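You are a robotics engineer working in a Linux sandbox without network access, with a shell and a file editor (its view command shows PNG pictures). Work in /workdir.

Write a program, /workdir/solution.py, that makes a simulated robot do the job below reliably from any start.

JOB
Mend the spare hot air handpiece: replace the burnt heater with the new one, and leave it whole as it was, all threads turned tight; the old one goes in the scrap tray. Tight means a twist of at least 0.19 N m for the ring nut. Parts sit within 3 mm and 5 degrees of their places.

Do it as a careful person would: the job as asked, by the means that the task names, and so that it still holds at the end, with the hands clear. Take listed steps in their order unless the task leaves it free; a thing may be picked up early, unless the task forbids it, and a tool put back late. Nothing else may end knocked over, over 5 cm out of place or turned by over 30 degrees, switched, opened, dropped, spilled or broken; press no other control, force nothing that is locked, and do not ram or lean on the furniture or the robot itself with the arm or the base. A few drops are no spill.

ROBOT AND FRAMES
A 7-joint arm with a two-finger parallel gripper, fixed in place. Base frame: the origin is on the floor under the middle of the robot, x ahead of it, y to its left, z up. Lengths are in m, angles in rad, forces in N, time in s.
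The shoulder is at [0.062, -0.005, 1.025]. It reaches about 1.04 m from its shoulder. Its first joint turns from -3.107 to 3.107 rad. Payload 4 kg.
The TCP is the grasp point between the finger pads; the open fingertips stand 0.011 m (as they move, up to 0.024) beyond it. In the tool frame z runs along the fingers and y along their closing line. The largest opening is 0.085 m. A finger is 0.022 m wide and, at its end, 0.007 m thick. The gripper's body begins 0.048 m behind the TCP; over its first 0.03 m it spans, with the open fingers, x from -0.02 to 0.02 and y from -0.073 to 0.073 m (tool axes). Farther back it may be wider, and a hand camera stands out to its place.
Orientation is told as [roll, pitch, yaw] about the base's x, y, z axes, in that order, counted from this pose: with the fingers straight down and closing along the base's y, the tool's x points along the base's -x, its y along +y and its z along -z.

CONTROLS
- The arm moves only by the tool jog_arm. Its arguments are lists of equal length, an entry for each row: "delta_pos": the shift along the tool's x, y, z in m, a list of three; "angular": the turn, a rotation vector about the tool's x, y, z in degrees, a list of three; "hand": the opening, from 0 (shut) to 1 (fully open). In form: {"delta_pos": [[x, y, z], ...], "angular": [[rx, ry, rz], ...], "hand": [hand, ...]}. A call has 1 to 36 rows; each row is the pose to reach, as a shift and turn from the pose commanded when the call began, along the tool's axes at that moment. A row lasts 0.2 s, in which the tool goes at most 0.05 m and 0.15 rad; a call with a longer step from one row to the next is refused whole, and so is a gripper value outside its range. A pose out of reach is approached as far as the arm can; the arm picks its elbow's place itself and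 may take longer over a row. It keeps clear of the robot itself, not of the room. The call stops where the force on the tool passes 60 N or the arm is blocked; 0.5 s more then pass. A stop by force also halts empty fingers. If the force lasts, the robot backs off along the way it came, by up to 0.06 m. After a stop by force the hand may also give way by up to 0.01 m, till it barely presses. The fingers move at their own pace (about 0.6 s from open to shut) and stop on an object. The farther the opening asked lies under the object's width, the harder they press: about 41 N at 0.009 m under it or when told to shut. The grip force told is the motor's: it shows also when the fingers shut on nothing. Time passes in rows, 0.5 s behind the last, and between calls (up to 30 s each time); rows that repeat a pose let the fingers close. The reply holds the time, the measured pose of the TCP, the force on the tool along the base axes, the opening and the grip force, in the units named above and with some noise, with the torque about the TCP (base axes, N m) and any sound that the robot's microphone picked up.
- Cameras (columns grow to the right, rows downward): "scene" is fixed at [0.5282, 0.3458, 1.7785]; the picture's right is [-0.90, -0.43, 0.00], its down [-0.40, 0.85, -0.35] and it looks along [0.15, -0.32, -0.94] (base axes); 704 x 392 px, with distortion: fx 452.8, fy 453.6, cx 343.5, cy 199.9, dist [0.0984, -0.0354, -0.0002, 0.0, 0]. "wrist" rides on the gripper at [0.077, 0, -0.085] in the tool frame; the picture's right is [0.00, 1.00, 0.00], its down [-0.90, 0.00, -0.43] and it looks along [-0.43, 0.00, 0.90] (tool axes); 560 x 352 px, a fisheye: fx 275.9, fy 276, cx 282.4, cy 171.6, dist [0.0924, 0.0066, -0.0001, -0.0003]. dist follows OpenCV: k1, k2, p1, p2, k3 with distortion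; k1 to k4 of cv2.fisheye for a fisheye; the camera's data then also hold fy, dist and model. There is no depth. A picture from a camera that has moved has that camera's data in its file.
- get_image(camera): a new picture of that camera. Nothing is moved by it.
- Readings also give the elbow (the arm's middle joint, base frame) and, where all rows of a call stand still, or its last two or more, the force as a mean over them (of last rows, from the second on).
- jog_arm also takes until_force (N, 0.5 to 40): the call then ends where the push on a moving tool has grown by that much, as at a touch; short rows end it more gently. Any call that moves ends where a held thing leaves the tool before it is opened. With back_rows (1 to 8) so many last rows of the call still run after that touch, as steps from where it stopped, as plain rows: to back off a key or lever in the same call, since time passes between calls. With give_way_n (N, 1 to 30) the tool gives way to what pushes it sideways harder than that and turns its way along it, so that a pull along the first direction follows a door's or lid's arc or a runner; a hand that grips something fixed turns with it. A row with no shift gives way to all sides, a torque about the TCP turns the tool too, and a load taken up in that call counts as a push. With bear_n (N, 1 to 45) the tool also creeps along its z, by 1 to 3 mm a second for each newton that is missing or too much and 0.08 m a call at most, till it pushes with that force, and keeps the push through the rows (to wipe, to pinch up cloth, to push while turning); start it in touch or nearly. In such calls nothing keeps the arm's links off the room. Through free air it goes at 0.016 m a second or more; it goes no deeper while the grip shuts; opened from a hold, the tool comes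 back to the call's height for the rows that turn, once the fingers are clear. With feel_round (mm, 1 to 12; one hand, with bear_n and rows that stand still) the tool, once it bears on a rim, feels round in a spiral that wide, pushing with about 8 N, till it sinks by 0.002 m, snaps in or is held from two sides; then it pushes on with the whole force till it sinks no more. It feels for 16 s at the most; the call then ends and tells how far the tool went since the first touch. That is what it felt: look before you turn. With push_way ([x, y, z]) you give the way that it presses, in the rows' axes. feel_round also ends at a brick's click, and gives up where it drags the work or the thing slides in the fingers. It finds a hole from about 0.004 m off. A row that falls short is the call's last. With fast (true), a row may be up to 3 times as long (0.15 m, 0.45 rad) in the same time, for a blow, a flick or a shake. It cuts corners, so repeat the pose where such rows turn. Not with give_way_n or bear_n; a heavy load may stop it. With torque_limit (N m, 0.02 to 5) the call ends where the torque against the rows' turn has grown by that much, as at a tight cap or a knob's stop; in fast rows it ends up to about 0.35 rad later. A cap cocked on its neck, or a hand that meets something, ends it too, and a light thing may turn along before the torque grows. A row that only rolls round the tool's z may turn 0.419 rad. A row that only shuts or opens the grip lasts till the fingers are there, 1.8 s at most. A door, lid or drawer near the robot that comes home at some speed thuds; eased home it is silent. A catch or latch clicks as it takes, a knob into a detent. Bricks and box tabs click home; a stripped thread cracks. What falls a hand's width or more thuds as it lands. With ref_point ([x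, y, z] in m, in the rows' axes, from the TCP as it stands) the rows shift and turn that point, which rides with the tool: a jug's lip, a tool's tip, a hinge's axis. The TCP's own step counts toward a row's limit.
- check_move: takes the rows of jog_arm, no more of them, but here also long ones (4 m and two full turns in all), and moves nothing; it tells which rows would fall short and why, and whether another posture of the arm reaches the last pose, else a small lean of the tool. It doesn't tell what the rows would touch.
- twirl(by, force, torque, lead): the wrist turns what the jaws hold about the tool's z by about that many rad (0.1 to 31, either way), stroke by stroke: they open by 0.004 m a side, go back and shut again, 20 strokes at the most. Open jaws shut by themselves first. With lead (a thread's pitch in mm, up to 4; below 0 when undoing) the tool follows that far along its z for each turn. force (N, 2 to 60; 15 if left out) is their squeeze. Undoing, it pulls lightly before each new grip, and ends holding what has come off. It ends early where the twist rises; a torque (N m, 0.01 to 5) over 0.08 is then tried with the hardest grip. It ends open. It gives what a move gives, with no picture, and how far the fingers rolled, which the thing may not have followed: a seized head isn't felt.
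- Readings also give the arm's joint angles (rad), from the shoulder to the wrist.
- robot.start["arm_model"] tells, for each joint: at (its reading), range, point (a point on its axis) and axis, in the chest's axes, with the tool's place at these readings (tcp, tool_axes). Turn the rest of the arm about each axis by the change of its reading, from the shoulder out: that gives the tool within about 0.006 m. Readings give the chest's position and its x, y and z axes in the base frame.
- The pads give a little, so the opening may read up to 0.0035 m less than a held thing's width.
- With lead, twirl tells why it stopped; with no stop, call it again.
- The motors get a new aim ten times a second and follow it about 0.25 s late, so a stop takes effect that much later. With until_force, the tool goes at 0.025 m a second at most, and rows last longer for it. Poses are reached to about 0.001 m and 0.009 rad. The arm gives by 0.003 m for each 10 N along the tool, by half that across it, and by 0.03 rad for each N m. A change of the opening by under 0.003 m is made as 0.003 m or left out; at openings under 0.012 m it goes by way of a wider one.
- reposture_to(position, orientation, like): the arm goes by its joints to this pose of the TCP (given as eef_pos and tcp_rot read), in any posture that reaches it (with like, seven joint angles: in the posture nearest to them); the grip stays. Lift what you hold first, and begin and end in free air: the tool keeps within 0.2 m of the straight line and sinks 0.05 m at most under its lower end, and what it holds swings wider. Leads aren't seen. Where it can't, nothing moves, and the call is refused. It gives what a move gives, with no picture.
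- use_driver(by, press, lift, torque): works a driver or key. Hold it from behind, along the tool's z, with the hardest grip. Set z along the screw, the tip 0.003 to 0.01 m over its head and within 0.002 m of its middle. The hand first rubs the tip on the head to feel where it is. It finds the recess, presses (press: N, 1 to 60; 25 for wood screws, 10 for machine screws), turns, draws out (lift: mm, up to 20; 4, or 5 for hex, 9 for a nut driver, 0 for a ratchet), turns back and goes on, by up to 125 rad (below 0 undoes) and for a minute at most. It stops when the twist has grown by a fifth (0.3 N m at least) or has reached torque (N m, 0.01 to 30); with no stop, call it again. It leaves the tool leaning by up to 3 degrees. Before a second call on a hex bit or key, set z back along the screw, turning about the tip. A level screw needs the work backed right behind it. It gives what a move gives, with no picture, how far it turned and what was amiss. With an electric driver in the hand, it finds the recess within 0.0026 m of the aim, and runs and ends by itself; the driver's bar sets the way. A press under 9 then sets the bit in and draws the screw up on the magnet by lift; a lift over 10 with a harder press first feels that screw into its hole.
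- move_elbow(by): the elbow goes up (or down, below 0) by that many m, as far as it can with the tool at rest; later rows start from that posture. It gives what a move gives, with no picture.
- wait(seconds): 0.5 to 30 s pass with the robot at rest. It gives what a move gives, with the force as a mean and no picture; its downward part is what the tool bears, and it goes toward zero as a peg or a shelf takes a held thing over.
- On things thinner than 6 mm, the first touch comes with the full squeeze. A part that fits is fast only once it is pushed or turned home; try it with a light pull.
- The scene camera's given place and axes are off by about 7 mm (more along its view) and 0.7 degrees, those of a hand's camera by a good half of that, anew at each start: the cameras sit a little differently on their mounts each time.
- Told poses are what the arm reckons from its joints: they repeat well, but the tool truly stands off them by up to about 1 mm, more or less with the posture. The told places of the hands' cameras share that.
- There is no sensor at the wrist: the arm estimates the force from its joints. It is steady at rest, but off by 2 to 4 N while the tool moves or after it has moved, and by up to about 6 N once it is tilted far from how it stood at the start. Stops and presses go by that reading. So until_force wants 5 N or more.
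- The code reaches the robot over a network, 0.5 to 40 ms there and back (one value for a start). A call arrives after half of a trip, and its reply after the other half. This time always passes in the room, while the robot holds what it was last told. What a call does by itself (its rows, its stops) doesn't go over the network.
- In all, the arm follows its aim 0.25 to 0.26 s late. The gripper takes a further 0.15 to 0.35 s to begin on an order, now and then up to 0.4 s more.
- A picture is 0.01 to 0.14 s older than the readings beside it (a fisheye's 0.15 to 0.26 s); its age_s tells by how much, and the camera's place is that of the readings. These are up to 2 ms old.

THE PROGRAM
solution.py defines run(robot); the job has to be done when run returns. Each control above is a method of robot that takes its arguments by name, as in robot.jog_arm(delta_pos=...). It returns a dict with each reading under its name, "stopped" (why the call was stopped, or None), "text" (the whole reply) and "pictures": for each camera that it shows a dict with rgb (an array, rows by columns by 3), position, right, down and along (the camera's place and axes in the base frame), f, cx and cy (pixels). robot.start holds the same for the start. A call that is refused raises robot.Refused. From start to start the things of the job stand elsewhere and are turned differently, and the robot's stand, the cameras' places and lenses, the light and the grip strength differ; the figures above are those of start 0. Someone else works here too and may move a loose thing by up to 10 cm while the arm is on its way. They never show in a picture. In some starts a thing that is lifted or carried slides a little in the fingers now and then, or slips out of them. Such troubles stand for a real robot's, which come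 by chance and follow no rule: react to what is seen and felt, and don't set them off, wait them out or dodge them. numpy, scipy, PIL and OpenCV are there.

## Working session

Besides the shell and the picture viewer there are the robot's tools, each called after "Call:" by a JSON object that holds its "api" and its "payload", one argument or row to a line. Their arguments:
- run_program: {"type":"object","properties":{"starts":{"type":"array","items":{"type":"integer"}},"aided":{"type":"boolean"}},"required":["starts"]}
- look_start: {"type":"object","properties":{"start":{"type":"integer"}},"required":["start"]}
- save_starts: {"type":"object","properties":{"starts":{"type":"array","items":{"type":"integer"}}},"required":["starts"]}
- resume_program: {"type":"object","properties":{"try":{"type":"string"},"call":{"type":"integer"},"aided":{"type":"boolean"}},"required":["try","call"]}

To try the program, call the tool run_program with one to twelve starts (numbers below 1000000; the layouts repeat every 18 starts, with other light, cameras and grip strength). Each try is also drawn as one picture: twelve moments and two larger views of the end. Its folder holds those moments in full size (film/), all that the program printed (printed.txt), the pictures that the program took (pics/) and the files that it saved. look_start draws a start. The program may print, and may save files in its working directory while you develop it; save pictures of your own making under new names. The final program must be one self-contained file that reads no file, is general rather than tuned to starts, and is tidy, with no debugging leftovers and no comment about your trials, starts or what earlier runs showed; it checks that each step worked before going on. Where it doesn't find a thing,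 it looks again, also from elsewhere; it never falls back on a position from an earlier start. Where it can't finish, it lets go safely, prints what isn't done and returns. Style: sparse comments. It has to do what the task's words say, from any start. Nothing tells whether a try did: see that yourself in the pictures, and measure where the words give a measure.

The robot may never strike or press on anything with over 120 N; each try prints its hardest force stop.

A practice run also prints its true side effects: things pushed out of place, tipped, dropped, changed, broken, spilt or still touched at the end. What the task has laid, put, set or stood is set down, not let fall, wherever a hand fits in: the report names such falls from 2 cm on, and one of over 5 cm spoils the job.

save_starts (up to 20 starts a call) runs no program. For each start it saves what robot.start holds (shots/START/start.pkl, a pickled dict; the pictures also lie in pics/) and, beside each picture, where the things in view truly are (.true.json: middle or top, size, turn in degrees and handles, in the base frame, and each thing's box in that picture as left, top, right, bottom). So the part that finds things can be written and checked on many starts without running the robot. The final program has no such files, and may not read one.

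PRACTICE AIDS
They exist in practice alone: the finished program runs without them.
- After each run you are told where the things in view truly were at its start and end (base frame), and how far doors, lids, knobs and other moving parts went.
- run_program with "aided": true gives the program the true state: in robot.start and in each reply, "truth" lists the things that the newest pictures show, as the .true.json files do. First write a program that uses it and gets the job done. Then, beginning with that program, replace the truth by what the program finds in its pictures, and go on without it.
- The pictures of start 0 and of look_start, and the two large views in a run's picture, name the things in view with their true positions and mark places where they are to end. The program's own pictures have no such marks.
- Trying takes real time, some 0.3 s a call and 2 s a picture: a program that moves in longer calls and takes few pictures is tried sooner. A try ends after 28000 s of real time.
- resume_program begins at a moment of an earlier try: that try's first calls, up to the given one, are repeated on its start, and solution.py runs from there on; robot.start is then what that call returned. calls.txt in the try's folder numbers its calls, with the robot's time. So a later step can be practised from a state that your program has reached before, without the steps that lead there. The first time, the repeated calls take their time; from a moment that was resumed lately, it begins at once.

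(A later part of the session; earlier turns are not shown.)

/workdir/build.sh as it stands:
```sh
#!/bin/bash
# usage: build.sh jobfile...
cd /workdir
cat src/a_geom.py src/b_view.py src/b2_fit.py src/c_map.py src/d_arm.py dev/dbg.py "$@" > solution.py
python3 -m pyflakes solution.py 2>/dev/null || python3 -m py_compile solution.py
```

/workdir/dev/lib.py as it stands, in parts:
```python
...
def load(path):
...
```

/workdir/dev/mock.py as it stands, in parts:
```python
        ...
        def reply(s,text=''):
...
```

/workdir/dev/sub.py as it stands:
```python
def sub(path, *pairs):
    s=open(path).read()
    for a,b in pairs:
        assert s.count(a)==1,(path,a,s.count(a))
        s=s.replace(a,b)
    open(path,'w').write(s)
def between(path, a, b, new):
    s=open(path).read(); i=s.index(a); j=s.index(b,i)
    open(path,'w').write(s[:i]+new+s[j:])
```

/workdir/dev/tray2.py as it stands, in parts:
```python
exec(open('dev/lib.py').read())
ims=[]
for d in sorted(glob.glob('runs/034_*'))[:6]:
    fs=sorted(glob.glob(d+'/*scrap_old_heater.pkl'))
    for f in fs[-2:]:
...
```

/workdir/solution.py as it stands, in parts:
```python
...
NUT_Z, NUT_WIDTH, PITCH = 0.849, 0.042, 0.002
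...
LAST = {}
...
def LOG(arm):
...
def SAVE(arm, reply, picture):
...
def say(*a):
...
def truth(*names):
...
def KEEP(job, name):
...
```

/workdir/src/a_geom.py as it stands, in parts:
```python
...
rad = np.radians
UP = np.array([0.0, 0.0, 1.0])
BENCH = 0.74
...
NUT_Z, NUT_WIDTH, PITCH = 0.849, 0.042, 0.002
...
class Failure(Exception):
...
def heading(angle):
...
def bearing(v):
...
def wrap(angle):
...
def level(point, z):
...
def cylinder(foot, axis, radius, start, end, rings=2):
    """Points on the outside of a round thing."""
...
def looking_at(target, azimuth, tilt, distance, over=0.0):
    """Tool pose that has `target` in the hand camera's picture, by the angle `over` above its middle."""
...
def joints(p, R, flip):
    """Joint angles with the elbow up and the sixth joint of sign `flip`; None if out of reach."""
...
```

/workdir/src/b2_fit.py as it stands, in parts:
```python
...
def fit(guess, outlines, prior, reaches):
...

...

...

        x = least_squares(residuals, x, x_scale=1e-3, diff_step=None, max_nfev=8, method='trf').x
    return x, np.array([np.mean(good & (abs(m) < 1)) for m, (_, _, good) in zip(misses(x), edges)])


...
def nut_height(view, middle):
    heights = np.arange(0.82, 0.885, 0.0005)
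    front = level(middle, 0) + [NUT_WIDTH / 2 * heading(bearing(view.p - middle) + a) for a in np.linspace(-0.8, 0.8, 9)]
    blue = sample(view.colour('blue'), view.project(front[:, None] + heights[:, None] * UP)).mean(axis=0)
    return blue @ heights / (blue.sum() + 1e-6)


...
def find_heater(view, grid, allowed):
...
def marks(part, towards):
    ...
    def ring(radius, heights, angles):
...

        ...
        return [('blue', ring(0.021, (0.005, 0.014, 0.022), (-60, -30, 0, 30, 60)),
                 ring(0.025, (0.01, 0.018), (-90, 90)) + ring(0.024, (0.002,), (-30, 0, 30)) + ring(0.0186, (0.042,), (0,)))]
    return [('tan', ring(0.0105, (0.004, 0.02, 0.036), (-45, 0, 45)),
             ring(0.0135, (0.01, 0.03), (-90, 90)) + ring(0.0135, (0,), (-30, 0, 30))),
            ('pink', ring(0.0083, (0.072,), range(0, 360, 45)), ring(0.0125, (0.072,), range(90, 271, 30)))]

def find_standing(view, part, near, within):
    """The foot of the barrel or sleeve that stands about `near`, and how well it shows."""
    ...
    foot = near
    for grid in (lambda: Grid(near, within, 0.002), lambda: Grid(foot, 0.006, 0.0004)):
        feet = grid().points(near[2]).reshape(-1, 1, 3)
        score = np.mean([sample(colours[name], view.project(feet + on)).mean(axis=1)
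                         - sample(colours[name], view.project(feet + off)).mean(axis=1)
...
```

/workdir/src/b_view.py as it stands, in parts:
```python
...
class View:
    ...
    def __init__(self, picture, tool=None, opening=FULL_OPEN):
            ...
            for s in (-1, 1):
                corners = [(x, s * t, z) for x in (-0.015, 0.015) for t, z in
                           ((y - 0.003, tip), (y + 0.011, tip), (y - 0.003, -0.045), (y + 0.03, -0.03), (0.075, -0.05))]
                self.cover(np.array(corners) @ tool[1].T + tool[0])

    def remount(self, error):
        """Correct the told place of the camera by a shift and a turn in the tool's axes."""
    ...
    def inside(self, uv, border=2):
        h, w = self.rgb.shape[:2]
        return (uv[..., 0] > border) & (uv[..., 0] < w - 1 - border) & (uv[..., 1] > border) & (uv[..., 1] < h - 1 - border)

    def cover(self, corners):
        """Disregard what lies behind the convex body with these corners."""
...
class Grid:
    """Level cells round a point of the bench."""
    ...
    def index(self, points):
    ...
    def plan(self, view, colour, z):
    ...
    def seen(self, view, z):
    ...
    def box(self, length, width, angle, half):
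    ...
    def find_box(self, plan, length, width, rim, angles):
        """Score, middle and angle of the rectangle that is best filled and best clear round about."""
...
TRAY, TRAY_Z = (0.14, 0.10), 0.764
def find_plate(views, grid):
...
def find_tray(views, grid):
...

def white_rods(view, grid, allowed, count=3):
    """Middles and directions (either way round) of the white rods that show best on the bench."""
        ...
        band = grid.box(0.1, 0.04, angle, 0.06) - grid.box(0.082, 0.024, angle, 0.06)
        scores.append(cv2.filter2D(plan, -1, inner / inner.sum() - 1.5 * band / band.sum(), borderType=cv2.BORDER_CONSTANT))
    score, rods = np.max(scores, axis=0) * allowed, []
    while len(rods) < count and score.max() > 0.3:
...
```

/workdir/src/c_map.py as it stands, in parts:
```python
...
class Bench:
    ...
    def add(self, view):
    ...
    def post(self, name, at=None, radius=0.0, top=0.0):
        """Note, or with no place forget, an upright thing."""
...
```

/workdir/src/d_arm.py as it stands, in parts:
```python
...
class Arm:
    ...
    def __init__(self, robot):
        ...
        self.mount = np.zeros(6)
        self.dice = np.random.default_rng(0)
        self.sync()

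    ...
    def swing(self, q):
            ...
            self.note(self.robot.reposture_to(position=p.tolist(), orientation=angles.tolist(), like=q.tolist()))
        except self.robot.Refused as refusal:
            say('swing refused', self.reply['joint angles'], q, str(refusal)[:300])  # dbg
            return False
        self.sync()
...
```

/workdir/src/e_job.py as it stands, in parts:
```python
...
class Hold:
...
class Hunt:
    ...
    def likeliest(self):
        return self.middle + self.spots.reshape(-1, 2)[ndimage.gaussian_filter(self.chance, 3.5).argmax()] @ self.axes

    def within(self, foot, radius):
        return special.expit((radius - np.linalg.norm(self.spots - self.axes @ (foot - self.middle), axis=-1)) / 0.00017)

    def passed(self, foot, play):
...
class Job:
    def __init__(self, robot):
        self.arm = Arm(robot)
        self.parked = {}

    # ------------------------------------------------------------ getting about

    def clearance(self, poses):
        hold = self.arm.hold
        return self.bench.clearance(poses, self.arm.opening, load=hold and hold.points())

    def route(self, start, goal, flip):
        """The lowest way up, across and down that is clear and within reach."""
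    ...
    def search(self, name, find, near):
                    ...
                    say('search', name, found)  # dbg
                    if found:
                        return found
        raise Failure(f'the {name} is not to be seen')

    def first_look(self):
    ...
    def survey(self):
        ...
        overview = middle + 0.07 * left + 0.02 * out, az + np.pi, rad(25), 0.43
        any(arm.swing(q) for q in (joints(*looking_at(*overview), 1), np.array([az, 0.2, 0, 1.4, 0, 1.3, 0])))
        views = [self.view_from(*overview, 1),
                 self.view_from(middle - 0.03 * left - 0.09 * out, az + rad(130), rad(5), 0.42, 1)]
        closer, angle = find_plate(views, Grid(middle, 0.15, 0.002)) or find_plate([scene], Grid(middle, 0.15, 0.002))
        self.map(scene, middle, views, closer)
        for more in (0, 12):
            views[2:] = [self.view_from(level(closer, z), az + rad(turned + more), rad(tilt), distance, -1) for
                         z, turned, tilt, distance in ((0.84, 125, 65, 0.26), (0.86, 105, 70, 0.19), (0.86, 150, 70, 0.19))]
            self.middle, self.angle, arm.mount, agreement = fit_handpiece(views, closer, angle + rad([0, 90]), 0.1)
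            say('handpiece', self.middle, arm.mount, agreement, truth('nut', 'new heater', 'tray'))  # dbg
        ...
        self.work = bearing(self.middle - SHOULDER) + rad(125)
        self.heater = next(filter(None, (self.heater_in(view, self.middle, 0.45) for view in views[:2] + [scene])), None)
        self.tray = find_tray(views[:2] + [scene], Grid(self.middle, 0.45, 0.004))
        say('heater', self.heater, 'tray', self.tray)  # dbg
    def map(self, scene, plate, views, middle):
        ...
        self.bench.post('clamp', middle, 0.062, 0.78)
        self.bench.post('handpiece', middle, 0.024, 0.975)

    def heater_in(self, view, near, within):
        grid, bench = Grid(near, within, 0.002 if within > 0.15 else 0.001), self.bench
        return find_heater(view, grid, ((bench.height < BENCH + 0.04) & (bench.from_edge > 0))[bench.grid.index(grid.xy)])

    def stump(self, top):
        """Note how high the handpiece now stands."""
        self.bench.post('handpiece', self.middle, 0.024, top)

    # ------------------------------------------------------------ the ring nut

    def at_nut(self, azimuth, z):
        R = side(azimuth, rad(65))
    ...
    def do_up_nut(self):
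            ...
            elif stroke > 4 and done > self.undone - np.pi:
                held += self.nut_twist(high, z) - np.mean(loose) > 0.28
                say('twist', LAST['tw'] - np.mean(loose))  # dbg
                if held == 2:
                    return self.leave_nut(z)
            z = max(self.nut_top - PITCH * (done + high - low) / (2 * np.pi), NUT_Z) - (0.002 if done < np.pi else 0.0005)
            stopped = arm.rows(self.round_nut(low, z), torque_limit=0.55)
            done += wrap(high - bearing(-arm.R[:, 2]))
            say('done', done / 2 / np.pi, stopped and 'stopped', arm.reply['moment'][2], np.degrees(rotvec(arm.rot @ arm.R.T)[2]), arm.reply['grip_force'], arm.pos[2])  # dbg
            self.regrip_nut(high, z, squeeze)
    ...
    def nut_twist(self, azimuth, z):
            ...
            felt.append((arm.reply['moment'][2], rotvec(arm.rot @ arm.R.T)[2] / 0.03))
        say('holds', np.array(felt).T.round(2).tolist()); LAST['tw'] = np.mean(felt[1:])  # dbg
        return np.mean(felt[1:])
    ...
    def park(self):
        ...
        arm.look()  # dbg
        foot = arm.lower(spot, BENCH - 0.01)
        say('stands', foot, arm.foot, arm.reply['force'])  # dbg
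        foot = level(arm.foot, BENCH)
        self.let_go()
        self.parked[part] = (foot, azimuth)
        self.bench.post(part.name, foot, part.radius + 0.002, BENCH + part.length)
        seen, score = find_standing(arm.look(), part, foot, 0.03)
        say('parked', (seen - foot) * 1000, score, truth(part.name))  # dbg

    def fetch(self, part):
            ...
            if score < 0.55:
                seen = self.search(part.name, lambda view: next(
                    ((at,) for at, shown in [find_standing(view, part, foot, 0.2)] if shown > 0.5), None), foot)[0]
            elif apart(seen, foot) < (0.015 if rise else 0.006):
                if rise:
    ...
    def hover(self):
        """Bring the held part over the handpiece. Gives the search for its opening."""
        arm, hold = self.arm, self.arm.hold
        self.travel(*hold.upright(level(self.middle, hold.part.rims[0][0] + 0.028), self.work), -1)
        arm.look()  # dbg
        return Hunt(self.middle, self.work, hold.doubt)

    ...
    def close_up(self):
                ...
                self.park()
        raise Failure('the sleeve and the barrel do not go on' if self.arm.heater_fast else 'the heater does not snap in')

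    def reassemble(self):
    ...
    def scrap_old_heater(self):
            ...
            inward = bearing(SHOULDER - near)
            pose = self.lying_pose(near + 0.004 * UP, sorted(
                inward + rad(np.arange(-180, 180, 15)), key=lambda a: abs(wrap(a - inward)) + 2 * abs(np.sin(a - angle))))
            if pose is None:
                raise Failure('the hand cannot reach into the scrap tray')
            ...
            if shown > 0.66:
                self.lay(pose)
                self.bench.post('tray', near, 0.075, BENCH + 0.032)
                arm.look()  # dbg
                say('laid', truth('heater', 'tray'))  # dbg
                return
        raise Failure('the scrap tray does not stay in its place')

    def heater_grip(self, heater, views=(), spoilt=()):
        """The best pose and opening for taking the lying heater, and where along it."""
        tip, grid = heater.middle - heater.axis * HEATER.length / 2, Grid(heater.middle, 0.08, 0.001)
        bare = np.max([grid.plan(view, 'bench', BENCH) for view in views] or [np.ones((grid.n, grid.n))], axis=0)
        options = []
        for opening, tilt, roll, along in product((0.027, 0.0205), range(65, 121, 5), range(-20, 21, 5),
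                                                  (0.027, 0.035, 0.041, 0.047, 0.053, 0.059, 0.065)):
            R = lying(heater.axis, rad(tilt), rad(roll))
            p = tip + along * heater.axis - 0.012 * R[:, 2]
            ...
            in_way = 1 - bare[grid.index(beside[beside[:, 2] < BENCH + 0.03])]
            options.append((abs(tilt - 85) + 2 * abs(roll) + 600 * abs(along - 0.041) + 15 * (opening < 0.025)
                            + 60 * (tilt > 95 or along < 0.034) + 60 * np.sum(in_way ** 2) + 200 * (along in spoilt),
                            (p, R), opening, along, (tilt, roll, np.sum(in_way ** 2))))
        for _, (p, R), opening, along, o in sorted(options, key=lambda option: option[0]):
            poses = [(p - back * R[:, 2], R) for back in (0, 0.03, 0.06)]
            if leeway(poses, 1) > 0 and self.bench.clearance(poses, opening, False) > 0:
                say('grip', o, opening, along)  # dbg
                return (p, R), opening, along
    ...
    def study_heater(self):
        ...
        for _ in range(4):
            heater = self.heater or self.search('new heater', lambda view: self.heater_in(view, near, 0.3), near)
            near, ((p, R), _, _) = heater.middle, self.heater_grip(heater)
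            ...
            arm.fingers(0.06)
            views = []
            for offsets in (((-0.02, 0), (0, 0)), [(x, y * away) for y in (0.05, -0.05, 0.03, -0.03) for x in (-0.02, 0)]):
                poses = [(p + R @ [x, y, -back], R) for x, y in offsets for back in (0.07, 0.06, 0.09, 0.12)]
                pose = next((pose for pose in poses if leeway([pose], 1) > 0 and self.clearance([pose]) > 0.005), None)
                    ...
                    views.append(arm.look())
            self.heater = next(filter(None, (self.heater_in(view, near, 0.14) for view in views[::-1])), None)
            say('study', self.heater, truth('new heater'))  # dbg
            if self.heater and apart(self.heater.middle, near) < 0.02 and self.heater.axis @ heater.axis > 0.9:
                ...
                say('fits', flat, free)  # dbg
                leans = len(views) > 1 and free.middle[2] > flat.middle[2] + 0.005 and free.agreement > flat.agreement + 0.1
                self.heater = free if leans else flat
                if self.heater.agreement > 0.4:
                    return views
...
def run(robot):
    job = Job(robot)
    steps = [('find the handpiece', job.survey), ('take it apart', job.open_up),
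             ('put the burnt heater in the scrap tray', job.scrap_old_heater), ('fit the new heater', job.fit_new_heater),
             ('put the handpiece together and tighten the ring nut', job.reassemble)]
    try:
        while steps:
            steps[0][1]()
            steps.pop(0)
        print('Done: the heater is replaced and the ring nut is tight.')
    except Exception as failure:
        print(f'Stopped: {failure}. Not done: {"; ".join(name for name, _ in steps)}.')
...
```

View /workdir/tmp/m.png

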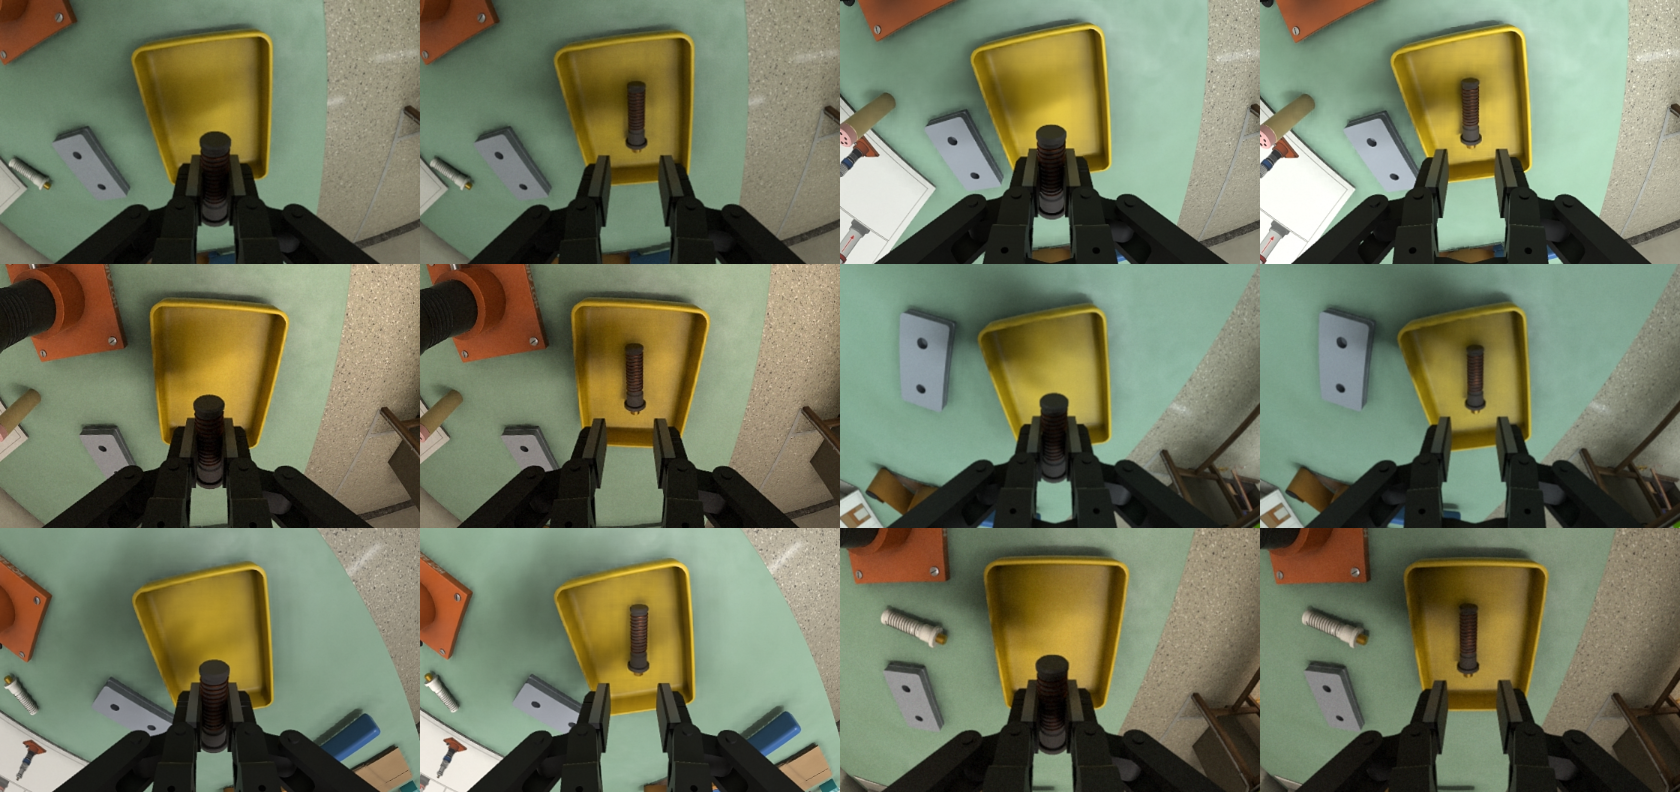

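```bash
cd /workdir && cat > dev/tray3.py <<'E'
exec(open('dev/lib.py').read())
def score(view, middle, angle):
    grid, z = Grid(middle, 0.12, 0.002), BENCH + 0.012
    other = (grid.seen(view, z) - grid.plan(view, 'yellow', z)) * grid.box(*np.subtract(TRAY, 0.015), angle, 0.12)
    return grid.find_box(other, 0.05, 0.014, 0.008, rad(np.arange(0, 180, 15)))[0]
for d in sorted(glob.glob('runs/03[034]_*')):
    fs=sorted(glob.glob(d+'/*scrap_old_heater.pkl'))
    if len(fs)<2: continue
    s=pickle.load(open(d+'/state_open.pk','rb'))
    if not s['job']['tray']: print(d,'no tray'); continue
    m,a=s['job']['tray']
    out=[]
    for f in fs[-2:]:
        v=load(f).remount(s['arm']['mount'])
        if v.d['hold']:
            _,foot,axis=v.d['hold']
            v.cover(cylinder(foot,axis,0.011,0,0.068,5)@v.d['rot'].T+v.d['pos'])
        out.append(round(score(v,m,a),2))
    print(d,out)
E
python3 dev/tray3.py
```

```text
runs/030_start54 [0.02, 0.78]
runs/030_start55 [0.01, 0.76]
runs/030_start56 [0.09, 0.78]
runs/030_start57 [0.05, 0.8]
runs/030_start58 [0.04, 0.75]
runs/030_start59 [0.04, 0.79]
runs/030_start60 [0.08, 0.81]
runs/030_start61 [0.0, 0.78]
runs/030_start62 [0.43, 0.77]
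runs/030_start63 [0.01, 0.81]
runs/030_start66 [0.05, 0.76]
runs/030_start68 [0.0, 0.78]
runs/033_start61 [0.0, 0.78]
runs/033_start62 [0.45, 0.78]
runs/033_start64 [0.0, 0.8]
runs/033_start65 [0.0, 0.81]
runs/033_start67 [0.14, 0.67]
runs/033_start68 [0.0, 0.78]
runs/033_start69 [0.14, 0.73]
runs/033_start70 [0.06, 0.76]
runs/033_start71 [0.19, 0.8]
runs/033_start72 [0.1, 0.74]
runs/033_start80 [0.0, 0.79]
runs/033_start86 [0.0, 0.79]
runs/034_start100 [0.0, 0.81]
runs/034_start101 [0.0, 0.8]
runs/034_start102 [0.03, 0.77]
runs/034_start103 [0.05, 0.71]
runs/034_start104 [0.0, 0.79]
runs/034_start105 [0.22, 0.75]
runs/034_start106 [0.03, 0.75]
runs/034_start107 [0.24, 0.8]
runs/034_start108 [0.07, 0.77]
runs/034_start109 [0.13, 0.75]
runs/034_start110 [0.07, 0.79]
runs/034_start111 [0.01, 0.81]
```

```bash
cd /workdir && cp -r src tmp/src_034 && cat > tmp/edit.py <<'E'
exec(open('dev/sub.py').read())
sub('src/b_view.py',
("""        return (uv[..., 0] > border) & (uv[..., 0] < w - 1 - border) & (uv[..., 1] > border) & (uv[..., 1] < h - 1 - border)
""", """        return np.all((uv > border) & (uv < [w - 1 - border, h - 1 - border]), axis=-1)
"""),
("""                corners = [(x, s * t, z) for x in (-0.015, 0.015) for t, z in
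                           ((y - 0.003, tip), (y + 0.011, tip), (y - 0.003, -0.045), (y + 0.03, -0.03), (0.075, -0.05))]
""", """                outline = (y - 0.003, tip), (y + 0.011, tip), (y - 0.003, -0.045), (y + 0.03, -0.03), (0.075, -0.05)
                corners = [(x, s * t, z) for x in (-0.015, 0.015) for t, z in outline]
"""),
("""        scores.append(cv2.filter2D(plan, -1, inner / inner.sum() - 1.5 * band / band.sum(), borderType=cv2.BORDER_CONSTANT))
""", """        kernel = inner / inner.sum() - 1.5 * band / band.sum()
        scores.append(cv2.filter2D(plan, -1, kernel, borderType=cv2.BORDER_CONSTANT))
"""),
("""def white_rods(""", '''def find_scrap(view, middle, angle):
    """The place of a rod that lies in the tray, or None."""
    grid, z = Grid(middle, 0.12, 0.002), BENCH + 0.012
    other = (grid.seen(view, z) - grid.plan(view, 'yellow', z)) * grid.box(*np.subtract(TRAY, 0.015), angle, 0.12)
    score, place, _ = grid.find_box(other, 0.05, 0.014, 0.008, rad(np.arange(0, 180, 15)))
    return place if score > 0.45 else None


def white_rods('''))
sub('src/b2_fit.py',
("x_scale=1e-3, diff_step=None, max_nfev=8, method='trf').x", "x_scale=1e-3, max_nfev=8).x"),
("""    front = level(middle, 0) + [NUT_WIDTH / 2 * heading(bearing(view.p - middle) + a) for a in np.linspace(-0.8, 0.8, 9)]
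""", """    angles = bearing(view.p - middle) + np.linspace(-0.8, 0.8, 9)
    front = level(middle, 0) + [NUT_WIDTH / 2 * heading(angle) for angle in angles]
"""),
("""                 ring(0.025, (0.01, 0.018), (-90, 90)) + ring(0.024, (0.002,), (-30, 0, 30)) + ring(0.0186, (0.042,), (0,)))]
""", """                 ring(0.025, (0.01, 0.018), (-90, 90)) + ring(0.024, (0.002,), (-30, 0, 30))
                 + ring(0.0186, (0.042,), (0,)))]
"""),
("""    for grid in (lambda: Grid(near, within, 0.002), lambda: Grid(foot, 0.006, 0.0004)):
        feet = grid().points(near[2]).reshape(-1, 1, 3)
""", """    for half, cell in ((within, 0.002), (0.006, 0.0004)):
        feet = Grid(foot, half, cell).points(near[2]).reshape(-1, 1, 3)
"""))
sub('src/d_arm.py',
("        self.dice = np.random.default_rng(0)\n", ""),
("""        except self.robot.Refused as refusal:
            say('swing refused', self.reply['joint angles'], q, str(refusal)[:300])  # dbg
""", """        except self.robot.Refused:
            say('swing refused', self.reply['joint angles'], q)  # dbg
"""))
sub('src/e_job.py',
("""        self.parked = {}

""", """        self.parked = {}
        self.twist = 0.0

"""),
("""                    if found:
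                        return found
        raise Failure(f'the {name} is not to be seen')
""", """                    if found is not None:
                        return found
        raise Failure(f'the {name} is not to be seen')

    def search_standing(self, part, near):
        def find(view):
            foot, score = find_standing(view, part, near, 0.2)
            return foot if score > 0.5 else None

        return self.search(part.name, find, near)
"""),
("""        any(arm.swing(q) for q in (joints(*looking_at(*overview), 1), np.array([az, 0.2, 0, 1.4, 0, 1.3, 0])))
""", """        for q in (joints(*looking_at(*overview), 1), np.array([az, 0.2, 0, 1.4, 0, 1.3, 0])):
            if q is not None and arm.swing(q):
                break
"""),
("""        closer, angle = find_plate(views, Grid(middle, 0.15, 0.002)) or find_plate([scene], Grid(middle, 0.15, 0.002))
        self.map(scene, middle, views, closer)
        for more in (0, 12):
            views[2:] = [self.view_from(level(closer, z), az + rad(turned + more), rad(tilt), distance, -1) for
                         z, turned, tilt, distance in ((0.84, 125, 65, 0.26), (0.86, 105, 70, 0.19), (0.86, 150, 70, 0.19))]
""", """        grid = Grid(middle, 0.15, 0.002)
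        closer, angle = find_plate(views, grid) or find_plate([scene], grid)
        self.map(scene, middle, views, closer)
        stations = (0.84, 125, 65, 0.26), (0.86, 105, 70, 0.19), (0.86, 150, 70, 0.19)
        for more in (0, 12):
            views[2:] = [self.view_from(level(closer, z), az + rad(turned + more), rad(tilt), distance, -1)
                         for z, turned, tilt, distance in stations]
"""),
("""        self.heater = next(filter(None, (self.heater_in(view, self.middle, 0.45) for view in views[:2] + [scene])), None)
""", """        self.heater = self.heater_in(views[:2] + [scene], self.middle, 0.45)
"""),
("""    def heater_in(self, view, near, within):
        grid, bench = Grid(near, within, 0.002 if within > 0.15 else 0.001), self.bench
        return find_heater(view, grid, ((bench.height < BENCH + 0.04) & (bench.from_edge > 0))[bench.grid.index(grid.xy)])
""", '''    def heater_in(self, views, near, within):
        """The new heater as the first of these views shows it that does, or None."""
        grid, bench = Grid(near, within, 0.002 if within > 0.15 else 0.001), self.bench
        allowed = ((bench.height < BENCH + 0.04) & (bench.from_edge > 0))[bench.grid.index(grid.xy)]
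        return next(filter(None, (find_heater(view, grid, allowed) for view in views)), None)
'''),
("""        self.bench.post('handpiece', middle, 0.024, 0.975)

""", """        self.bench.post('handpiece', middle, 0.024, 0.975)

"""),
("""        self.bench.post('handpiece', self.middle, 0.024, top)
""", """        self.bench.post('handpiece', self.middle, 0.024, top)

    def mark(self, part, foot):
        self.bench.post(part.name, foot, part.radius + 0.002, BENCH + part.length)
"""),
("""                held += self.nut_twist(high, z) - np.mean(loose) > 0.28
                say('twist', LAST['tw'] - np.mean(loose))  # dbg
                if held == 2:
                    return self.leave_nut(z)
""", """                self.twist = self.nut_twist(high, z) - np.mean(loose)
                say('twist', self.twist, arm.reply['grip_force'])  # dbg
                held += self.twist > 0.28
                if held == 2:
                    return self.leave_nut(z)
                if 0.15 < self.twist < 0.35 and squeeze > NUT_WIDTH - 0.0065:
                    squeeze -= 0.001
"""),
("""            stopped = arm.rows(self.round_nut(low, z), torque_limit=0.55)
""", """            arm.rows(self.round_nut(low, z), torque_limit=0.55)
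"""),
("stopped and 'stopped', arm.reply", "arm.reply['stopped'] and 'stopped', arm.reply"),
("""; LAST['tw'] = np.mean(felt[1:])  # dbg""", "  # dbg"),
("""        foot = arm.lower(spot, BENCH - 0.01)
        say('stands', foot, arm.foot, arm.reply['force'])  # dbg
""", """        arm.lower(spot, BENCH - 0.01)
        say('stands', arm.foot, arm.reply['force'])  # dbg
"""),
("""        self.bench.post(part.name, foot, part.radius + 0.002, BENCH + part.length)
        seen, score = find_standing(arm.look(), part, foot, 0.03)
        say('parked', (seen - foot) * 1000, score, truth(part.name))  # dbg
""", """        self.mark(part, foot)
        if find_standing(arm.look(), part, foot, 0.03)[1] < 0.5:
            self.mark(part, self.search_standing(part, foot))
        say('parked', foot, truth(part.name))  # dbg
"""),
("""                seen = self.search(part.name, lambda view: next(
                    ((at,) for at, shown in [find_standing(view, part, foot, 0.2)] if shown > 0.5), None), foot)[0]
""", """                seen = self.search_standing(part, foot)
"""),
("""            self.bench.post(part.name, foot, part.radius + 0.002, BENCH + part.length)
            if azimuth is None:
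""", """            self.mark(part, foot)
            if azimuth is None:
"""),
("""            pose = self.lying_pose(near + 0.004 * UP, sorted(
                inward + rad(np.arange(-180, 180, 15)), key=lambda a: abs(wrap(a - inward)) + 2 * abs(np.sin(a - angle))))
""", """            directions = sorted(inward + rad(np.arange(-180, 180, 15)),
                                key=lambda a: abs(wrap(a - inward)) + 2 * abs(np.sin(a - angle)))
            pose = self.lying_pose(near + 0.004 * UP, directions)
"""),
("""                self.lay(pose)
                self.bench.post('tray', near, 0.075, BENCH + 0.032)
                arm.look()  # dbg
                say('laid', truth('heater', 'tray'))  # dbg
                return
        raise Failure('the scrap tray does not stay in its place')
""", """                break
        else:
            raise Failure('the scrap tray does not stay in its place')
        self.lay(pose)
        self.bench.post('tray', near, 0.075, BENCH + 0.032)
        if find_scrap(arm.look(), near, angle) is None:
            self.search('burnt heater', lambda view: find_scrap(
                view, *(find_tray([view], Grid(near, 0.25, 0.003)) or (near, angle))), near)
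        say('laid', truth('heater', 'tray'))  # dbg
"""),
("""            options.append((abs(tilt - 85) + 2 * abs(roll) + 600 * abs(along - 0.041) + 15 * (opening < 0.025)
                            + 60 * (tilt > 95 or along < 0.034) + 60 * np.sum(in_way ** 2) + 200 * (along in spoilt),
                            (p, R), opening, along, (tilt, roll, np.sum(in_way ** 2))))
        for _, (p, R), opening, along, o in sorted(options, key=lambda option: option[0]):
""", """            cost = (abs(tilt - 85) + 2 * abs(roll) + 600 * abs(along - 0.041) + 15 * (opening < 0.025)
                    + 60 * (tilt > 95 or along < 0.034) + 60 * np.sum(in_way ** 2) + 200 * (along in spoilt))
            options.append((cost, (p, R), opening, along))
        for _, (p, R), opening, along in sorted(options, key=lambda option: option[0]):
"""),
("say('grip', o, opening, along)  # dbg", "say('grip', _, opening, along)  # dbg"),
("""lambda view: self.heater_in(view, near, 0.3), near)""", """lambda view: self.heater_in([view], near, 0.3), near)"""),
("""            views = []
            for offsets in (((-0.02, 0), (0, 0)), [(x, y * away) for y in (0.05, -0.05, 0.03, -0.03) for x in (-0.02, 0)]):
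""", """            views, aside = [], [(x, y * away) for y in (0.05, -0.05, 0.03, -0.03) for x in (-0.02, 0)]
            for offsets in ([(-0.02, 0), (0, 0)], aside):
"""),
("""            self.heater = next(filter(None, (self.heater_in(view, near, 0.14) for view in views[::-1])), None)
""", """            self.heater = self.heater_in(views[::-1], near, 0.14)
"""),
("""                leans = len(views) > 1 and free.middle[2] > flat.middle[2] + 0.005 and free.agreement > flat.agreement + 0.1
                self.heater = free if leans else flat
""", """                leans = free.middle[2] > flat.middle[2] + 0.005 and free.agreement > flat.agreement + 0.1
                self.heater = free if leans and len(views) > 1 else flat
"""),
("""    steps = [('find the handpiece', job.survey), ('take it apart', job.open_up),
             ('put the burnt heater in the scrap tray', job.scrap_old_heater), ('fit the new heater', job.fit_new_heater),
""", """    steps = [('find the handpiece', job.survey),
             ('take it apart', job.open_up),
             ('put the burnt heater in the scrap tray', job.scrap_old_heater),
             ('fit the new heater', job.fit_new_heater),
"""),
("""        print('Done: the heater is replaced and the ring nut is tight.')
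""", """        print(f'Done: the heater is replaced, and the ring nut holds a twist of about {job.twist:.2f} N m.')
"""),
)
E
python3 tmp/edit.py && cat > final.sh <<'E'
#!/bin/bash
cd /workdir
cat src/a_geom.py src/b_view.py src/b2_fit.py src/c_map.py src/d_arm.py src/e_job.py | grep -v '# dbg$' > solution.py
python3 -m py_compile solution.py
grep -nE "say\(|KEEP|LOG\(|SAVE|truth|LAST|dbg|pickle|open\(" solution.py
awk 'length > 120 {print FILENAME": "FNR": "length}' solution.py
wc solution.py
E
chmod +x final.sh && ./final.sh
cat > dev/unused.py <<'E'
import ast,re,sys
src=open('/workdir/solution.py').read(); t=ast.parse(src)
names=set()
for n in ast.walk(t):
    if isinstance(n,(ast.FunctionDef,ast.ClassDef)): names.add(n.name)
for n in t.body:
    if isinstance(n,ast.Assign):
        for x in ast.walk(n.targets[0]):
            if isinstance(x,ast.Name): names.add(x.id)
    if isinstance(n,(ast.Import,ast.ImportFrom)):
        for a in n.names: names.add(a.asname or a.name)
for k in sorted(names):
    if len(re.findall(r'\b'+k+r'\b',src))<2: print('unused',k)
for f in ast.walk(t):
    if isinstance(f,ast.FunctionDef):
        st={x.id for x in ast.walk(f) if isinstance(x,ast.Name) and isinstance(x.ctx,ast.Store)}|{a.arg for a in f.args.args}
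        ld={x.id for x in ast.walk(f) if isinstance(x,ast.Name) and isinstance(x.ctx,ast.Load)}
        u=st-ld-{'_','self'}
        if u: print(f.name,'unused local',u)
at=set(re.findall(r'self\.(\w+)',src))
for a in sorted(at):
    if len(re.findall(r'\.'+a+r'\b',src))<2 and a not in names: print('attr once',a)
E
python3 dev/unused.py
```

```text
solution.py: 794: 121
solution.py: 1065: 122
solution.py: 1259: 122
 1487  8395 69037 solution.py
unused run
hover unused local {'arm'}
```

```bash
cd /workdir && sed -n '794p;1065p;1259p' solution.py && cat > tmp/edit.py <<'E'
exec(open('dev/sub.py').read())
sub('src/e_job.py',
("""        arm, hold = self.arm, self.arm.hold
        self.travel(*hold.upright(level(self.middle, hold.part.rims[0][0] + 0.028), self.work), -1)
        arm.look()  # dbg
""", """        hold = self.arm.hold
        self.travel(*hold.upright(level(self.middle, hold.part.rims[0][0] + 0.028), self.work), -1)
        self.arm.look()  # dbg
"""),
("""        return self.middle + self.spots.reshape(-1, 2)[ndimage.gaussian_filter(self.chance, 3.5).argmax()] @ self.axes
""", """        best = ndimage.gaussian_filter(self.chance, 3.5).argmax()
        return self.middle + self.spots.reshape(-1, 2)[best] @ self.axes
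"""),
("""        return special.expit((radius - np.linalg.norm(self.spots - self.axes @ (foot - self.middle), axis=-1)) / 0.00017)
""", """        distance = np.linalg.norm(self.spots - self.axes @ (foot - self.middle), axis=-1)
        return special.expit((radius - distance) / 0.00017)
"""),
("""            z = max(self.nut_top - PITCH * (done + high - low) / (2 * np.pi), NUT_Z) - (0.002 if done < np.pi else 0.0005)
""", """            z = max(self.nut_top - PITCH * (done + high - low) / (2 * np.pi), NUT_Z)
            z -= 0.002 if done < np.pi else 0.0005
"""),
("""        raise Failure('the sleeve and the barrel do not go on' if self.arm.heater_fast else 'the heater does not snap in')
""", """        raise Failure('the sleeve and barrel do not go on' if self.arm.heater_fast else 'the heater does not snap in')
"""))
E
python3 tmp/edit.py; ./build.sh src/e_job.py && python3 dev/mock.py 0 0 1 14 2>&1 | tail -8; ./final.sh; python3 dev/unused.py
```

```text
        return special.expit((radius - np.linalg.norm(self.spots - self.axes @ (foot - self.middle), axis=-1)) / 0.00017)
            z = max(self.nut_top - PITCH * (done + high - low) / (2 * np.pi), NUT_Z) - (0.002 if done < np.pi else 0.0005)
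        raise Failure('the sleeve and the barrel do not go on' if self.arm.heater_fast else 'the heater does not snap in')
0 0 ok t 339 cpu 3 least -0.03 flips 4 relay 0 r 0.83  grip 30.0 0.027 0.041  grip 30.0 0.027 0.041
1 1 ok t 343 cpu 3 least 0.05 flips 4 relay 0 r 0.70  grip 0.0 0.027 0.041  grip 0.0 0.027 0.041
14 14 ok t 373 cpu 3 least -0.02 flips 4 relay 1 r 0.70  grip 43.6 0.027 0.035  grip 43.6 0.027 0.035  grip 0.0 0.027 0.041  grip 0.0 0.027 0.041
 1490  8399 69079 solution.py
unused run
```

Call:
{"api": "run_program", "payload": {
  "starts": [200,201,202,203,204,205,206,207,208,209,210,211],
  "aided": false
}}

```text
start 200: the program ran to its end; ended at 640 s after 340 calls; force stops 0; side effects: none; picture: runs/035_start200/film.png
truly, at the start (base frame, m): steel barrel middle [0.63, -0.057, 0.896], turned -135.0 degrees; heat guard middle [0.63, -0.057, 0.879], turned -135.0 degrees; new heater middle [0.667, 0.019, 0.749], turned 49.0 degrees; ring nut middle [0.63, -0.057, 0.849], turned -135.0 degrees; air nozzle middle [0.63, -0.057, 0.953], turned -135.0 degrees; scrap top [0.659, 0.164, 0.744], turned -118.0 degrees
truly, at the end (base frame, m): steel barrel middle [0.629, -0.057, 0.896], turned -135.0 degrees; heat guard middle [0.63, -0.057, 0.879], turned -78.0 degrees; ring nut middle [0.63, -0.057, 0.849], turned -78.0 degrees; air nozzle middle [0.629, -0.057, 0.953], turned -135.0 degrees; burnt heater middle [0.663, 0.161, 0.753], turned 149.0 degrees; scrap top [0.66, 0.164, 0.744], turned -118.0 degrees; scrap tray middle [0.66, 0.164, 0.755], turned -118.0 degrees; heater stand middle [0.786, 0.07, 0.748], turned -135.0 degrees; leaflet middle [0.816, -0.202, 0.873], turned -126.0 degrees
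Stopped: the ring nut does not come tight. Not done: put the handpiece together and tighten the ring nut.

start 201: the program ran to its end; ended at 520 s after 264 calls; force stops 0; side effects: none; picture: runs/035_start201/film.png
truly, at the start (base frame, m): steel barrel middle [0.63, -0.057, 0.896], turned -135.0 degrees; heat guard middle [0.63, -0.057, 0.879], turned -135.0 degrees; new heater middle [0.648, 0.07, 0.749], turned 102.0 degrees; ring nut middle [0.63, -0.057, 0.849], turned -135.0 degrees; air nozzle middle [0.63, -0.057, 0.953], turned -135.0 degrees; scrap top [0.732, 0.189, 0.744], turned -155.0 degrees
truly, at the end (base frame, m): steel barrel middle [0.63, -0.057, 0.896], turned -135.0 degrees; heat guard middle [0.63, -0.057, 0.879], turned -100.0 degrees; ring nut middle [0.63, -0.057, 0.849], turned -100.0 degrees; air nozzle middle [0.63, -0.057, 0.953], turned -135.0 degrees; burnt heater middle [0.739, 0.191, 0.754], turned 136.0 degrees; scrap top [0.733, 0.189, 0.744], turned -155.0 degrees; scrap tray middle [0.733, 0.189, 0.755], turned -155.0 degrees; heater stand middle [0.786, 0.07, 0.748], turned -135.0 degrees; leaflet middle [0.849, -0.232, 0.873], turned -129.0 degrees
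Done: the heater is replaced, and the ring nut holds a twist of about 0.82 N m.

start 202: the program ran to its end; ended at 535 s after 275 calls; force stops 0; side effects: none; picture: runs/035_start202/film.png
truly, at the start (base frame, m): steel barrel middle [0.605, -0.086, 0.896], turned -180.0 degrees; heat guard middle [0.605, -0.086, 0.879], turned 180.0 degrees; new heater middle [0.521, -0.024, 0.749], turned 153.0 degrees; ring nut middle [0.605, -0.086, 0.849], turned 180.0 degrees; air nozzle middle [0.605, -0.086, 0.953], turned -180.0 degrees; scrap top [0.718, 0.066, 0.744], turned 157.0 degrees; leaflet middle [0.7, -0.33, 0.873], turned -165.0 degrees
truly, at the end (base frame, m): steel barrel middle [0.604, -0.086, 0.896], turned 180.0 degrees; heat guard middle [0.605, -0.086, 0.879], turned -135.0 degrees; ring nut middle [0.605, -0.086, 0.849], turned -137.0 degrees; air nozzle middle [0.604, -0.086, 0.953], turned 180.0 degrees; burnt heater middle [0.715, 0.067, 0.754], turned 68.0 degrees; scrap top [0.718, 0.067, 0.744], turned 157.0 degrees; scrap tray middle [0.718, 0.067, 0.755], turned 157.0 degrees; heater stand middle [0.805, -0.106, 0.748], turned -180.0 degrees; leaflet middle [0.7, -0.33, 0.873], turned -165.0 degrees
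Done: the heater is replaced, and the ring nut holds a twist of about 0.46 N m.

start 203: the program ran to its end; ended at 639 s after 333 calls; force stops 0; side effects: none; picture: runs/035_start203/film.png
truly, at the start (base frame, m): steel barrel middle [0.665, 0.049, 0.896], turned -135.0 degrees; heat guard middle [0.665, 0.049, 0.879], turned -135.0 degrees; new heater middle [0.798, 0.07, 0.749], turned 57.0 degrees; ring nut middle [0.665, 0.049, 0.849], turned -135.0 degrees; air nozzle middle [0.665, 0.049, 0.953], turned -135.0 degrees; scrap top [0.711, 0.221, 0.744], turned -140.0 degrees
truly, at the end (base frame, m): steel barrel middle [0.665, 0.049, 0.896], turned -133.0 degrees; heat guard middle [0.665, 0.049, 0.879], turned -89.0 degrees; ring nut middle [0.665, 0.049, 0.849], turned -89.0 degrees; air nozzle middle [0.665, 0.049, 0.953], turned -133.0 degrees; burnt heater middle [0.71, 0.218, 0.753], turned 138.0 degrees; scrap top [0.712, 0.222, 0.744], turned -140.0 degrees; scrap tray middle [0.712, 0.222, 0.755], turned -140.0 degrees; heater stand middle [0.821, 0.176, 0.748], turned -135.0 degrees; leaflet middle [0.896, -0.082, 0.873], turned -140.0 degrees
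Stopped: the ring nut does not come tight. Not done: put the handpiece together and tighten the ring nut.

start 204: the program ran to its end; ended at 528 s after 270 calls; force stops 0; side effects: none; picture: runs/035_start204/film.png
truly, at the start (base frame, m): steel barrel middle [0.63, -0.057, 0.896], turned -135.0 degrees; heat guard middle [0.63, -0.057, 0.879], turned -135.0 degrees; new heater middle [0.498, -0.03, 0.749], turned 93.0 degrees; ring nut middle [0.63, -0.057, 0.849], turned -135.0 degrees; air nozzle middle [0.63, -0.057, 0.953], turned -135.0 degrees; scrap top [0.659, 0.149, 0.744], turned -122.0 degrees
truly, at the end (base frame, m): steel barrel middle [0.63, -0.057, 0.896], turned -136.0 degrees; heat guard middle [0.63, -0.057, 0.879], turned -77.0 degrees; ring nut middle [0.63, -0.057, 0.849], turned -77.0 degrees; air nozzle middle [0.63, -0.057, 0.953], turned -136.0 degrees; burnt heater middle [0.66, 0.15, 0.754], turned 149.0 degrees; scrap top [0.66, 0.15, 0.744], turned -122.0 degrees; scrap tray middle [0.66, 0.15, 0.755], turned -122.0 degrees; heater stand middle [0.786, 0.07, 0.748], turned -135.0 degrees; leaflet middle [0.818, -0.171, 0.873], turned -149.0 degrees
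Done: the heater is replaced, and the ring nut holds a twist of about 0.60 N m.

start 205: the program ran to its end; ended at 602 s after 335 calls; force stops 0; side effects: none; picture: runs/035_start205/film.png
truly, at the start (base frame, m): steel barrel middle [0.63, -0.057, 0.896], turned -135.0 degrees; heat guard middle [0.63, -0.057, 0.879], turned -135.0 degrees; new heater middle [0.692, 0.048, 0.749], turned -129.0 degrees; ring nut middle [0.63, -0.057, 0.849], turned -135.0 degrees; air nozzle middle [0.63, -0.057, 0.953], turned -135.0 degrees; scrap top [0.631, 0.119, 0.744], turned -145.0 degrees
truly, at the end (base frame, m): steel barrel middle [0.63, -0.056, 0.896], turned -135.0 degrees; heat guard middle [0.63, -0.057, 0.879], turned -76.0 degrees; ring nut middle [0.63, -0.057, 0.849], turned -76.0 degrees; air nozzle middle [0.63, -0.056, 0.953], turned -135.0 degrees; burnt heater middle [0.629, 0.115, 0.754], turned 115.0 degrees; scrap top [0.63, 0.119, 0.744], turned -145.0 degrees; scrap tray middle [0.63, 0.119, 0.755], turned -145.0 degrees; heater stand middle [0.786, 0.07, 0.748], turned -135.0 degrees; leaflet middle [0.791, -0.261, 0.873], turned -144.0 degrees
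Done: the heater is replaced, and the ring nut holds a twist of about 0.34 N m.

start 206: the program ran to its end; ended at 597 s after 315 calls; force stops 0; side effects: none; picture: runs/035_start206/film.png
truly, at the start (base frame, m): steel barrel middle [0.63, -0.057, 0.896], turned -135.0 degrees; heat guard middle [0.63, -0.057, 0.879], turned -135.0 degrees; new heater middle [0.595, -0.125, 0.755], turned -173.0 degrees; ring nut middle [0.63, -0.057, 0.849], turned -135.0 degrees; air nozzle middle [0.63, -0.057, 0.953], turned -135.0 degrees; scrap top [0.708, 0.141, 0.744], turned -132.0 degrees; scrap tray middle [0.708, 0.141, 0.755], turned -132.0 degrees
truly, at the end (base frame, m): steel barrel middle [0.63, -0.057, 0.896], turned -136.0 degrees; heat guard middle [0.63, -0.057, 0.879], turned -83.0 degrees; ring nut middle [0.63, -0.057, 0.849], turned -82.0 degrees; air nozzle middle [0.63, -0.057, 0.953], turned -136.0 degrees; burnt heater middle [0.717, 0.139, 0.754], turned 132.0 degrees; scrap top [0.708, 0.141, 0.744], turned -132.0 degrees; scrap tray middle [0.708, 0.141, 0.755], turned -132.0 degrees; heater stand middle [0.786, 0.07, 0.748], turned -135.0 degrees; leaflet middle [0.807, -0.28, 0.873], turned -147.0 degrees
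Done: the heater is replaced, and the ring nut holds a twist of about 0.31 N m.

start 207: the program ran to its end; ended at 534 s after 265 calls; force stops 0; side effects: none; picture: runs/035_start207/film.png
truly, at the start (base frame, m): steel barrel middle [0.665, -0.022, 0.896], turned -135.0 degrees; heat guard middle [0.665, -0.022, 0.879], turned -135.0 degrees; new heater middle [0.761, -0.024, 0.749], turned -150.0 degrees; ring nut middle [0.665, -0.022, 0.849], turned -135.0 degrees; air nozzle middle [0.665, -0.022, 0.953], turned -135.0 degrees; scrap top [0.687, 0.179, 0.744], turned -160.0 degrees
truly, at the end (base frame, m): steel barrel middle [0.665, -0.021, 0.896], turned -134.0 degrees; heat guard middle [0.665, -0.022, 0.879], turned -92.0 degrees; ring nut middle [0.665, -0.022, 0.849], turned -91.0 degrees; air nozzle middle [0.665, -0.021, 0.953], turned -134.0 degrees; burnt heater middle [0.668, 0.173, 0.754], turned 120.0 degrees; scrap top [0.688, 0.179, 0.744], turned -160.0 degrees; scrap tray middle [0.688, 0.179, 0.755], turned -160.0 degrees; heater stand middle [0.821, 0.105, 0.748], turned -135.0 degrees; leaflet middle [0.913, -0.132, 0.873], turned -118.0 degrees
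Done: the heater is replaced, and the ring nut holds a twist of about 1.10 N m.

start 208: the program ran to its end; ended at 562 s after 300 calls; force stops 0; side effects: none; picture: runs/035_start208/film.png
truly, at the start (base frame, m): steel barrel middle [0.63, -0.057, 0.896], turned -135.0 degrees; heat guard middle [0.63, -0.057, 0.879], turned -135.0 degrees; new heater middle [0.863, -0.02, 0.749], turned -100.0 degrees; ring nut middle [0.63, -0.057, 0.849], turned -135.0 degrees; air nozzle middle [0.63, -0.057, 0.953], turned -135.0 degrees; scrap top [0.653, 0.157, 0.744], turned -143.0 degrees
truly, at the end (base frame, m): steel barrel middle [0.63, -0.057, 0.896], turned -134.0 degrees; heat guard middle [0.63, -0.057, 0.879], turned -103.0 degrees; ring nut middle [0.63, -0.057, 0.849], turned -103.0 degrees; air nozzle middle [0.63, -0.057, 0.953], turned -134.0 degrees; burnt heater middle [0.661, 0.159, 0.753], turned 122.0 degrees; scrap top [0.654, 0.156, 0.744], turned -143.0 degrees; scrap tray middle [0.654, 0.156, 0.755], turned -143.0 degrees; heater stand middle [0.786, 0.07, 0.748], turned -135.0 degrees; leaflet middle [0.843, -0.252, 0.873], turned -134.0 degrees
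Done: the heater is replaced, and the ring nut holds a twist of about 0.56 N m.

start 209: the program ran to its end; ended at 522 s after 277 calls; force stops 0; side effects: none; picture: runs/035_start209/film.png
truly, at the start (base frame, m): steel barrel middle [0.595, -0.022, 0.896], turned -135.0 degrees; heat guard middle [0.595, -0.022, 0.879], turned -135.0 degrees; new heater middle [0.491, 0.137, 0.749], turned 52.0 degrees; ring nut middle [0.595, -0.022, 0.849], turned -135.0 degrees; air nozzle middle [0.595, -0.022, 0.953], turned -135.0 degrees; scrap top [0.652, 0.16, 0.744], turned -139.0 degrees
truly, at the end (base frame, m): steel barrel middle [0.595, -0.022, 0.896], turned -134.0 degrees; heat guard middle [0.595, -0.022, 0.879], turned -77.0 degrees; ring nut middle [0.595, -0.022, 0.849], turned -76.0 degrees; air nozzle middle [0.595, -0.022, 0.953], turned -134.0 degrees; burnt heater middle [0.65, 0.156, 0.754], turned 134.0 degrees; scrap top [0.653, 0.16, 0.744], turned -139.0 degrees; scrap tray middle [0.653, 0.16, 0.755], turned -139.0 degrees; heater stand middle [0.75, 0.106, 0.748], turned -135.0 degrees; leaflet middle [0.829, -0.149, 0.873], turned -118.0 degrees
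Done: the heater is replaced, and the ring nut holds a twist of about 0.52 N m.

start 210: the program ran to its end; ended at 589 s after 319 calls; force stops 0; side effects: none; picture: runs/035_start210/film.png
truly, at the start (base frame, m): steel barrel middle [0.665, 0.12, 0.896], turned -135.0 degrees; heat guard middle [0.665, 0.12, 0.879], turned -135.0 degrees; new heater middle [0.542, 0.184, 0.749], turned -145.0 degrees; ring nut middle [0.665, 0.12, 0.849], turned -135.0 degrees; air nozzle middle [0.665, 0.12, 0.953], turned -135.0 degrees; scrap top [0.642, 0.274, 0.744], turned -144.0 degrees
truly, at the end (base frame, m): steel barrel middle [0.665, 0.119, 0.896], turned -137.0 degrees; heat guard middle [0.666, 0.119, 0.879], turned -112.0 degrees; ring nut middle [0.665, 0.12, 0.849], turned -113.0 degrees; air nozzle middle [0.665, 0.119, 0.953], turned -137.0 degrees; burnt heater middle [0.649, 0.269, 0.754], turned 129.0 degrees; scrap top [0.643, 0.275, 0.744], turned -144.0 degrees; scrap tray middle [0.643, 0.275, 0.755], turned -144.0 degrees; heater stand middle [0.821, 0.247, 0.748], turned -135.0 degrees; leaflet middle [0.84, -0.099, 0.873], turned -130.0 degrees
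Done: the heater is replaced, and the ring nut holds a twist of about 0.40 N m.

start 211: the program ran to its end; ended at 563 s after 297 calls; force stops 0; side effects: none; picture: runs/035_start211/film.png
truly, at the start (base frame, m): steel barrel middle [0.665, 0.049, 0.896], turned -135.0 degrees; heat guard middle [0.665, 0.049, 0.879], turned -135.0 degrees; new heater middle [0.736, -0.008, 0.749], turned -174.0 degrees; ring nut middle [0.665, 0.049, 0.849], turned -135.0 degrees; air nozzle middle [0.665, 0.049, 0.953], turned -135.0 degrees; scrap top [0.713, 0.252, 0.744], turned -104.0 degrees
truly, at the end (base frame, m): steel barrel middle [0.665, 0.049, 0.896], turned -135.0 degrees; heat guard middle [0.665, 0.049, 0.879], turned -82.0 degrees; ring nut middle [0.665, 0.049, 0.849], turned -82.0 degrees; air nozzle middle [0.665, 0.049, 0.953], turned -135.0 degrees; burnt heater middle [0.711, 0.254, 0.754], turned 155.0 degrees; scrap top [0.713, 0.252, 0.744], turned -104.0 degrees; scrap tray middle [0.713, 0.252, 0.755], turned -104.0 degrees; heater stand middle [0.821, 0.176, 0.748], turned -135.0 degrees; leaflet middle [0.927, -0.124, 0.873], turned -136.0 degrees
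Done: the heater is replaced, and the ring nut holds a twist of about 0.96 N m.
```

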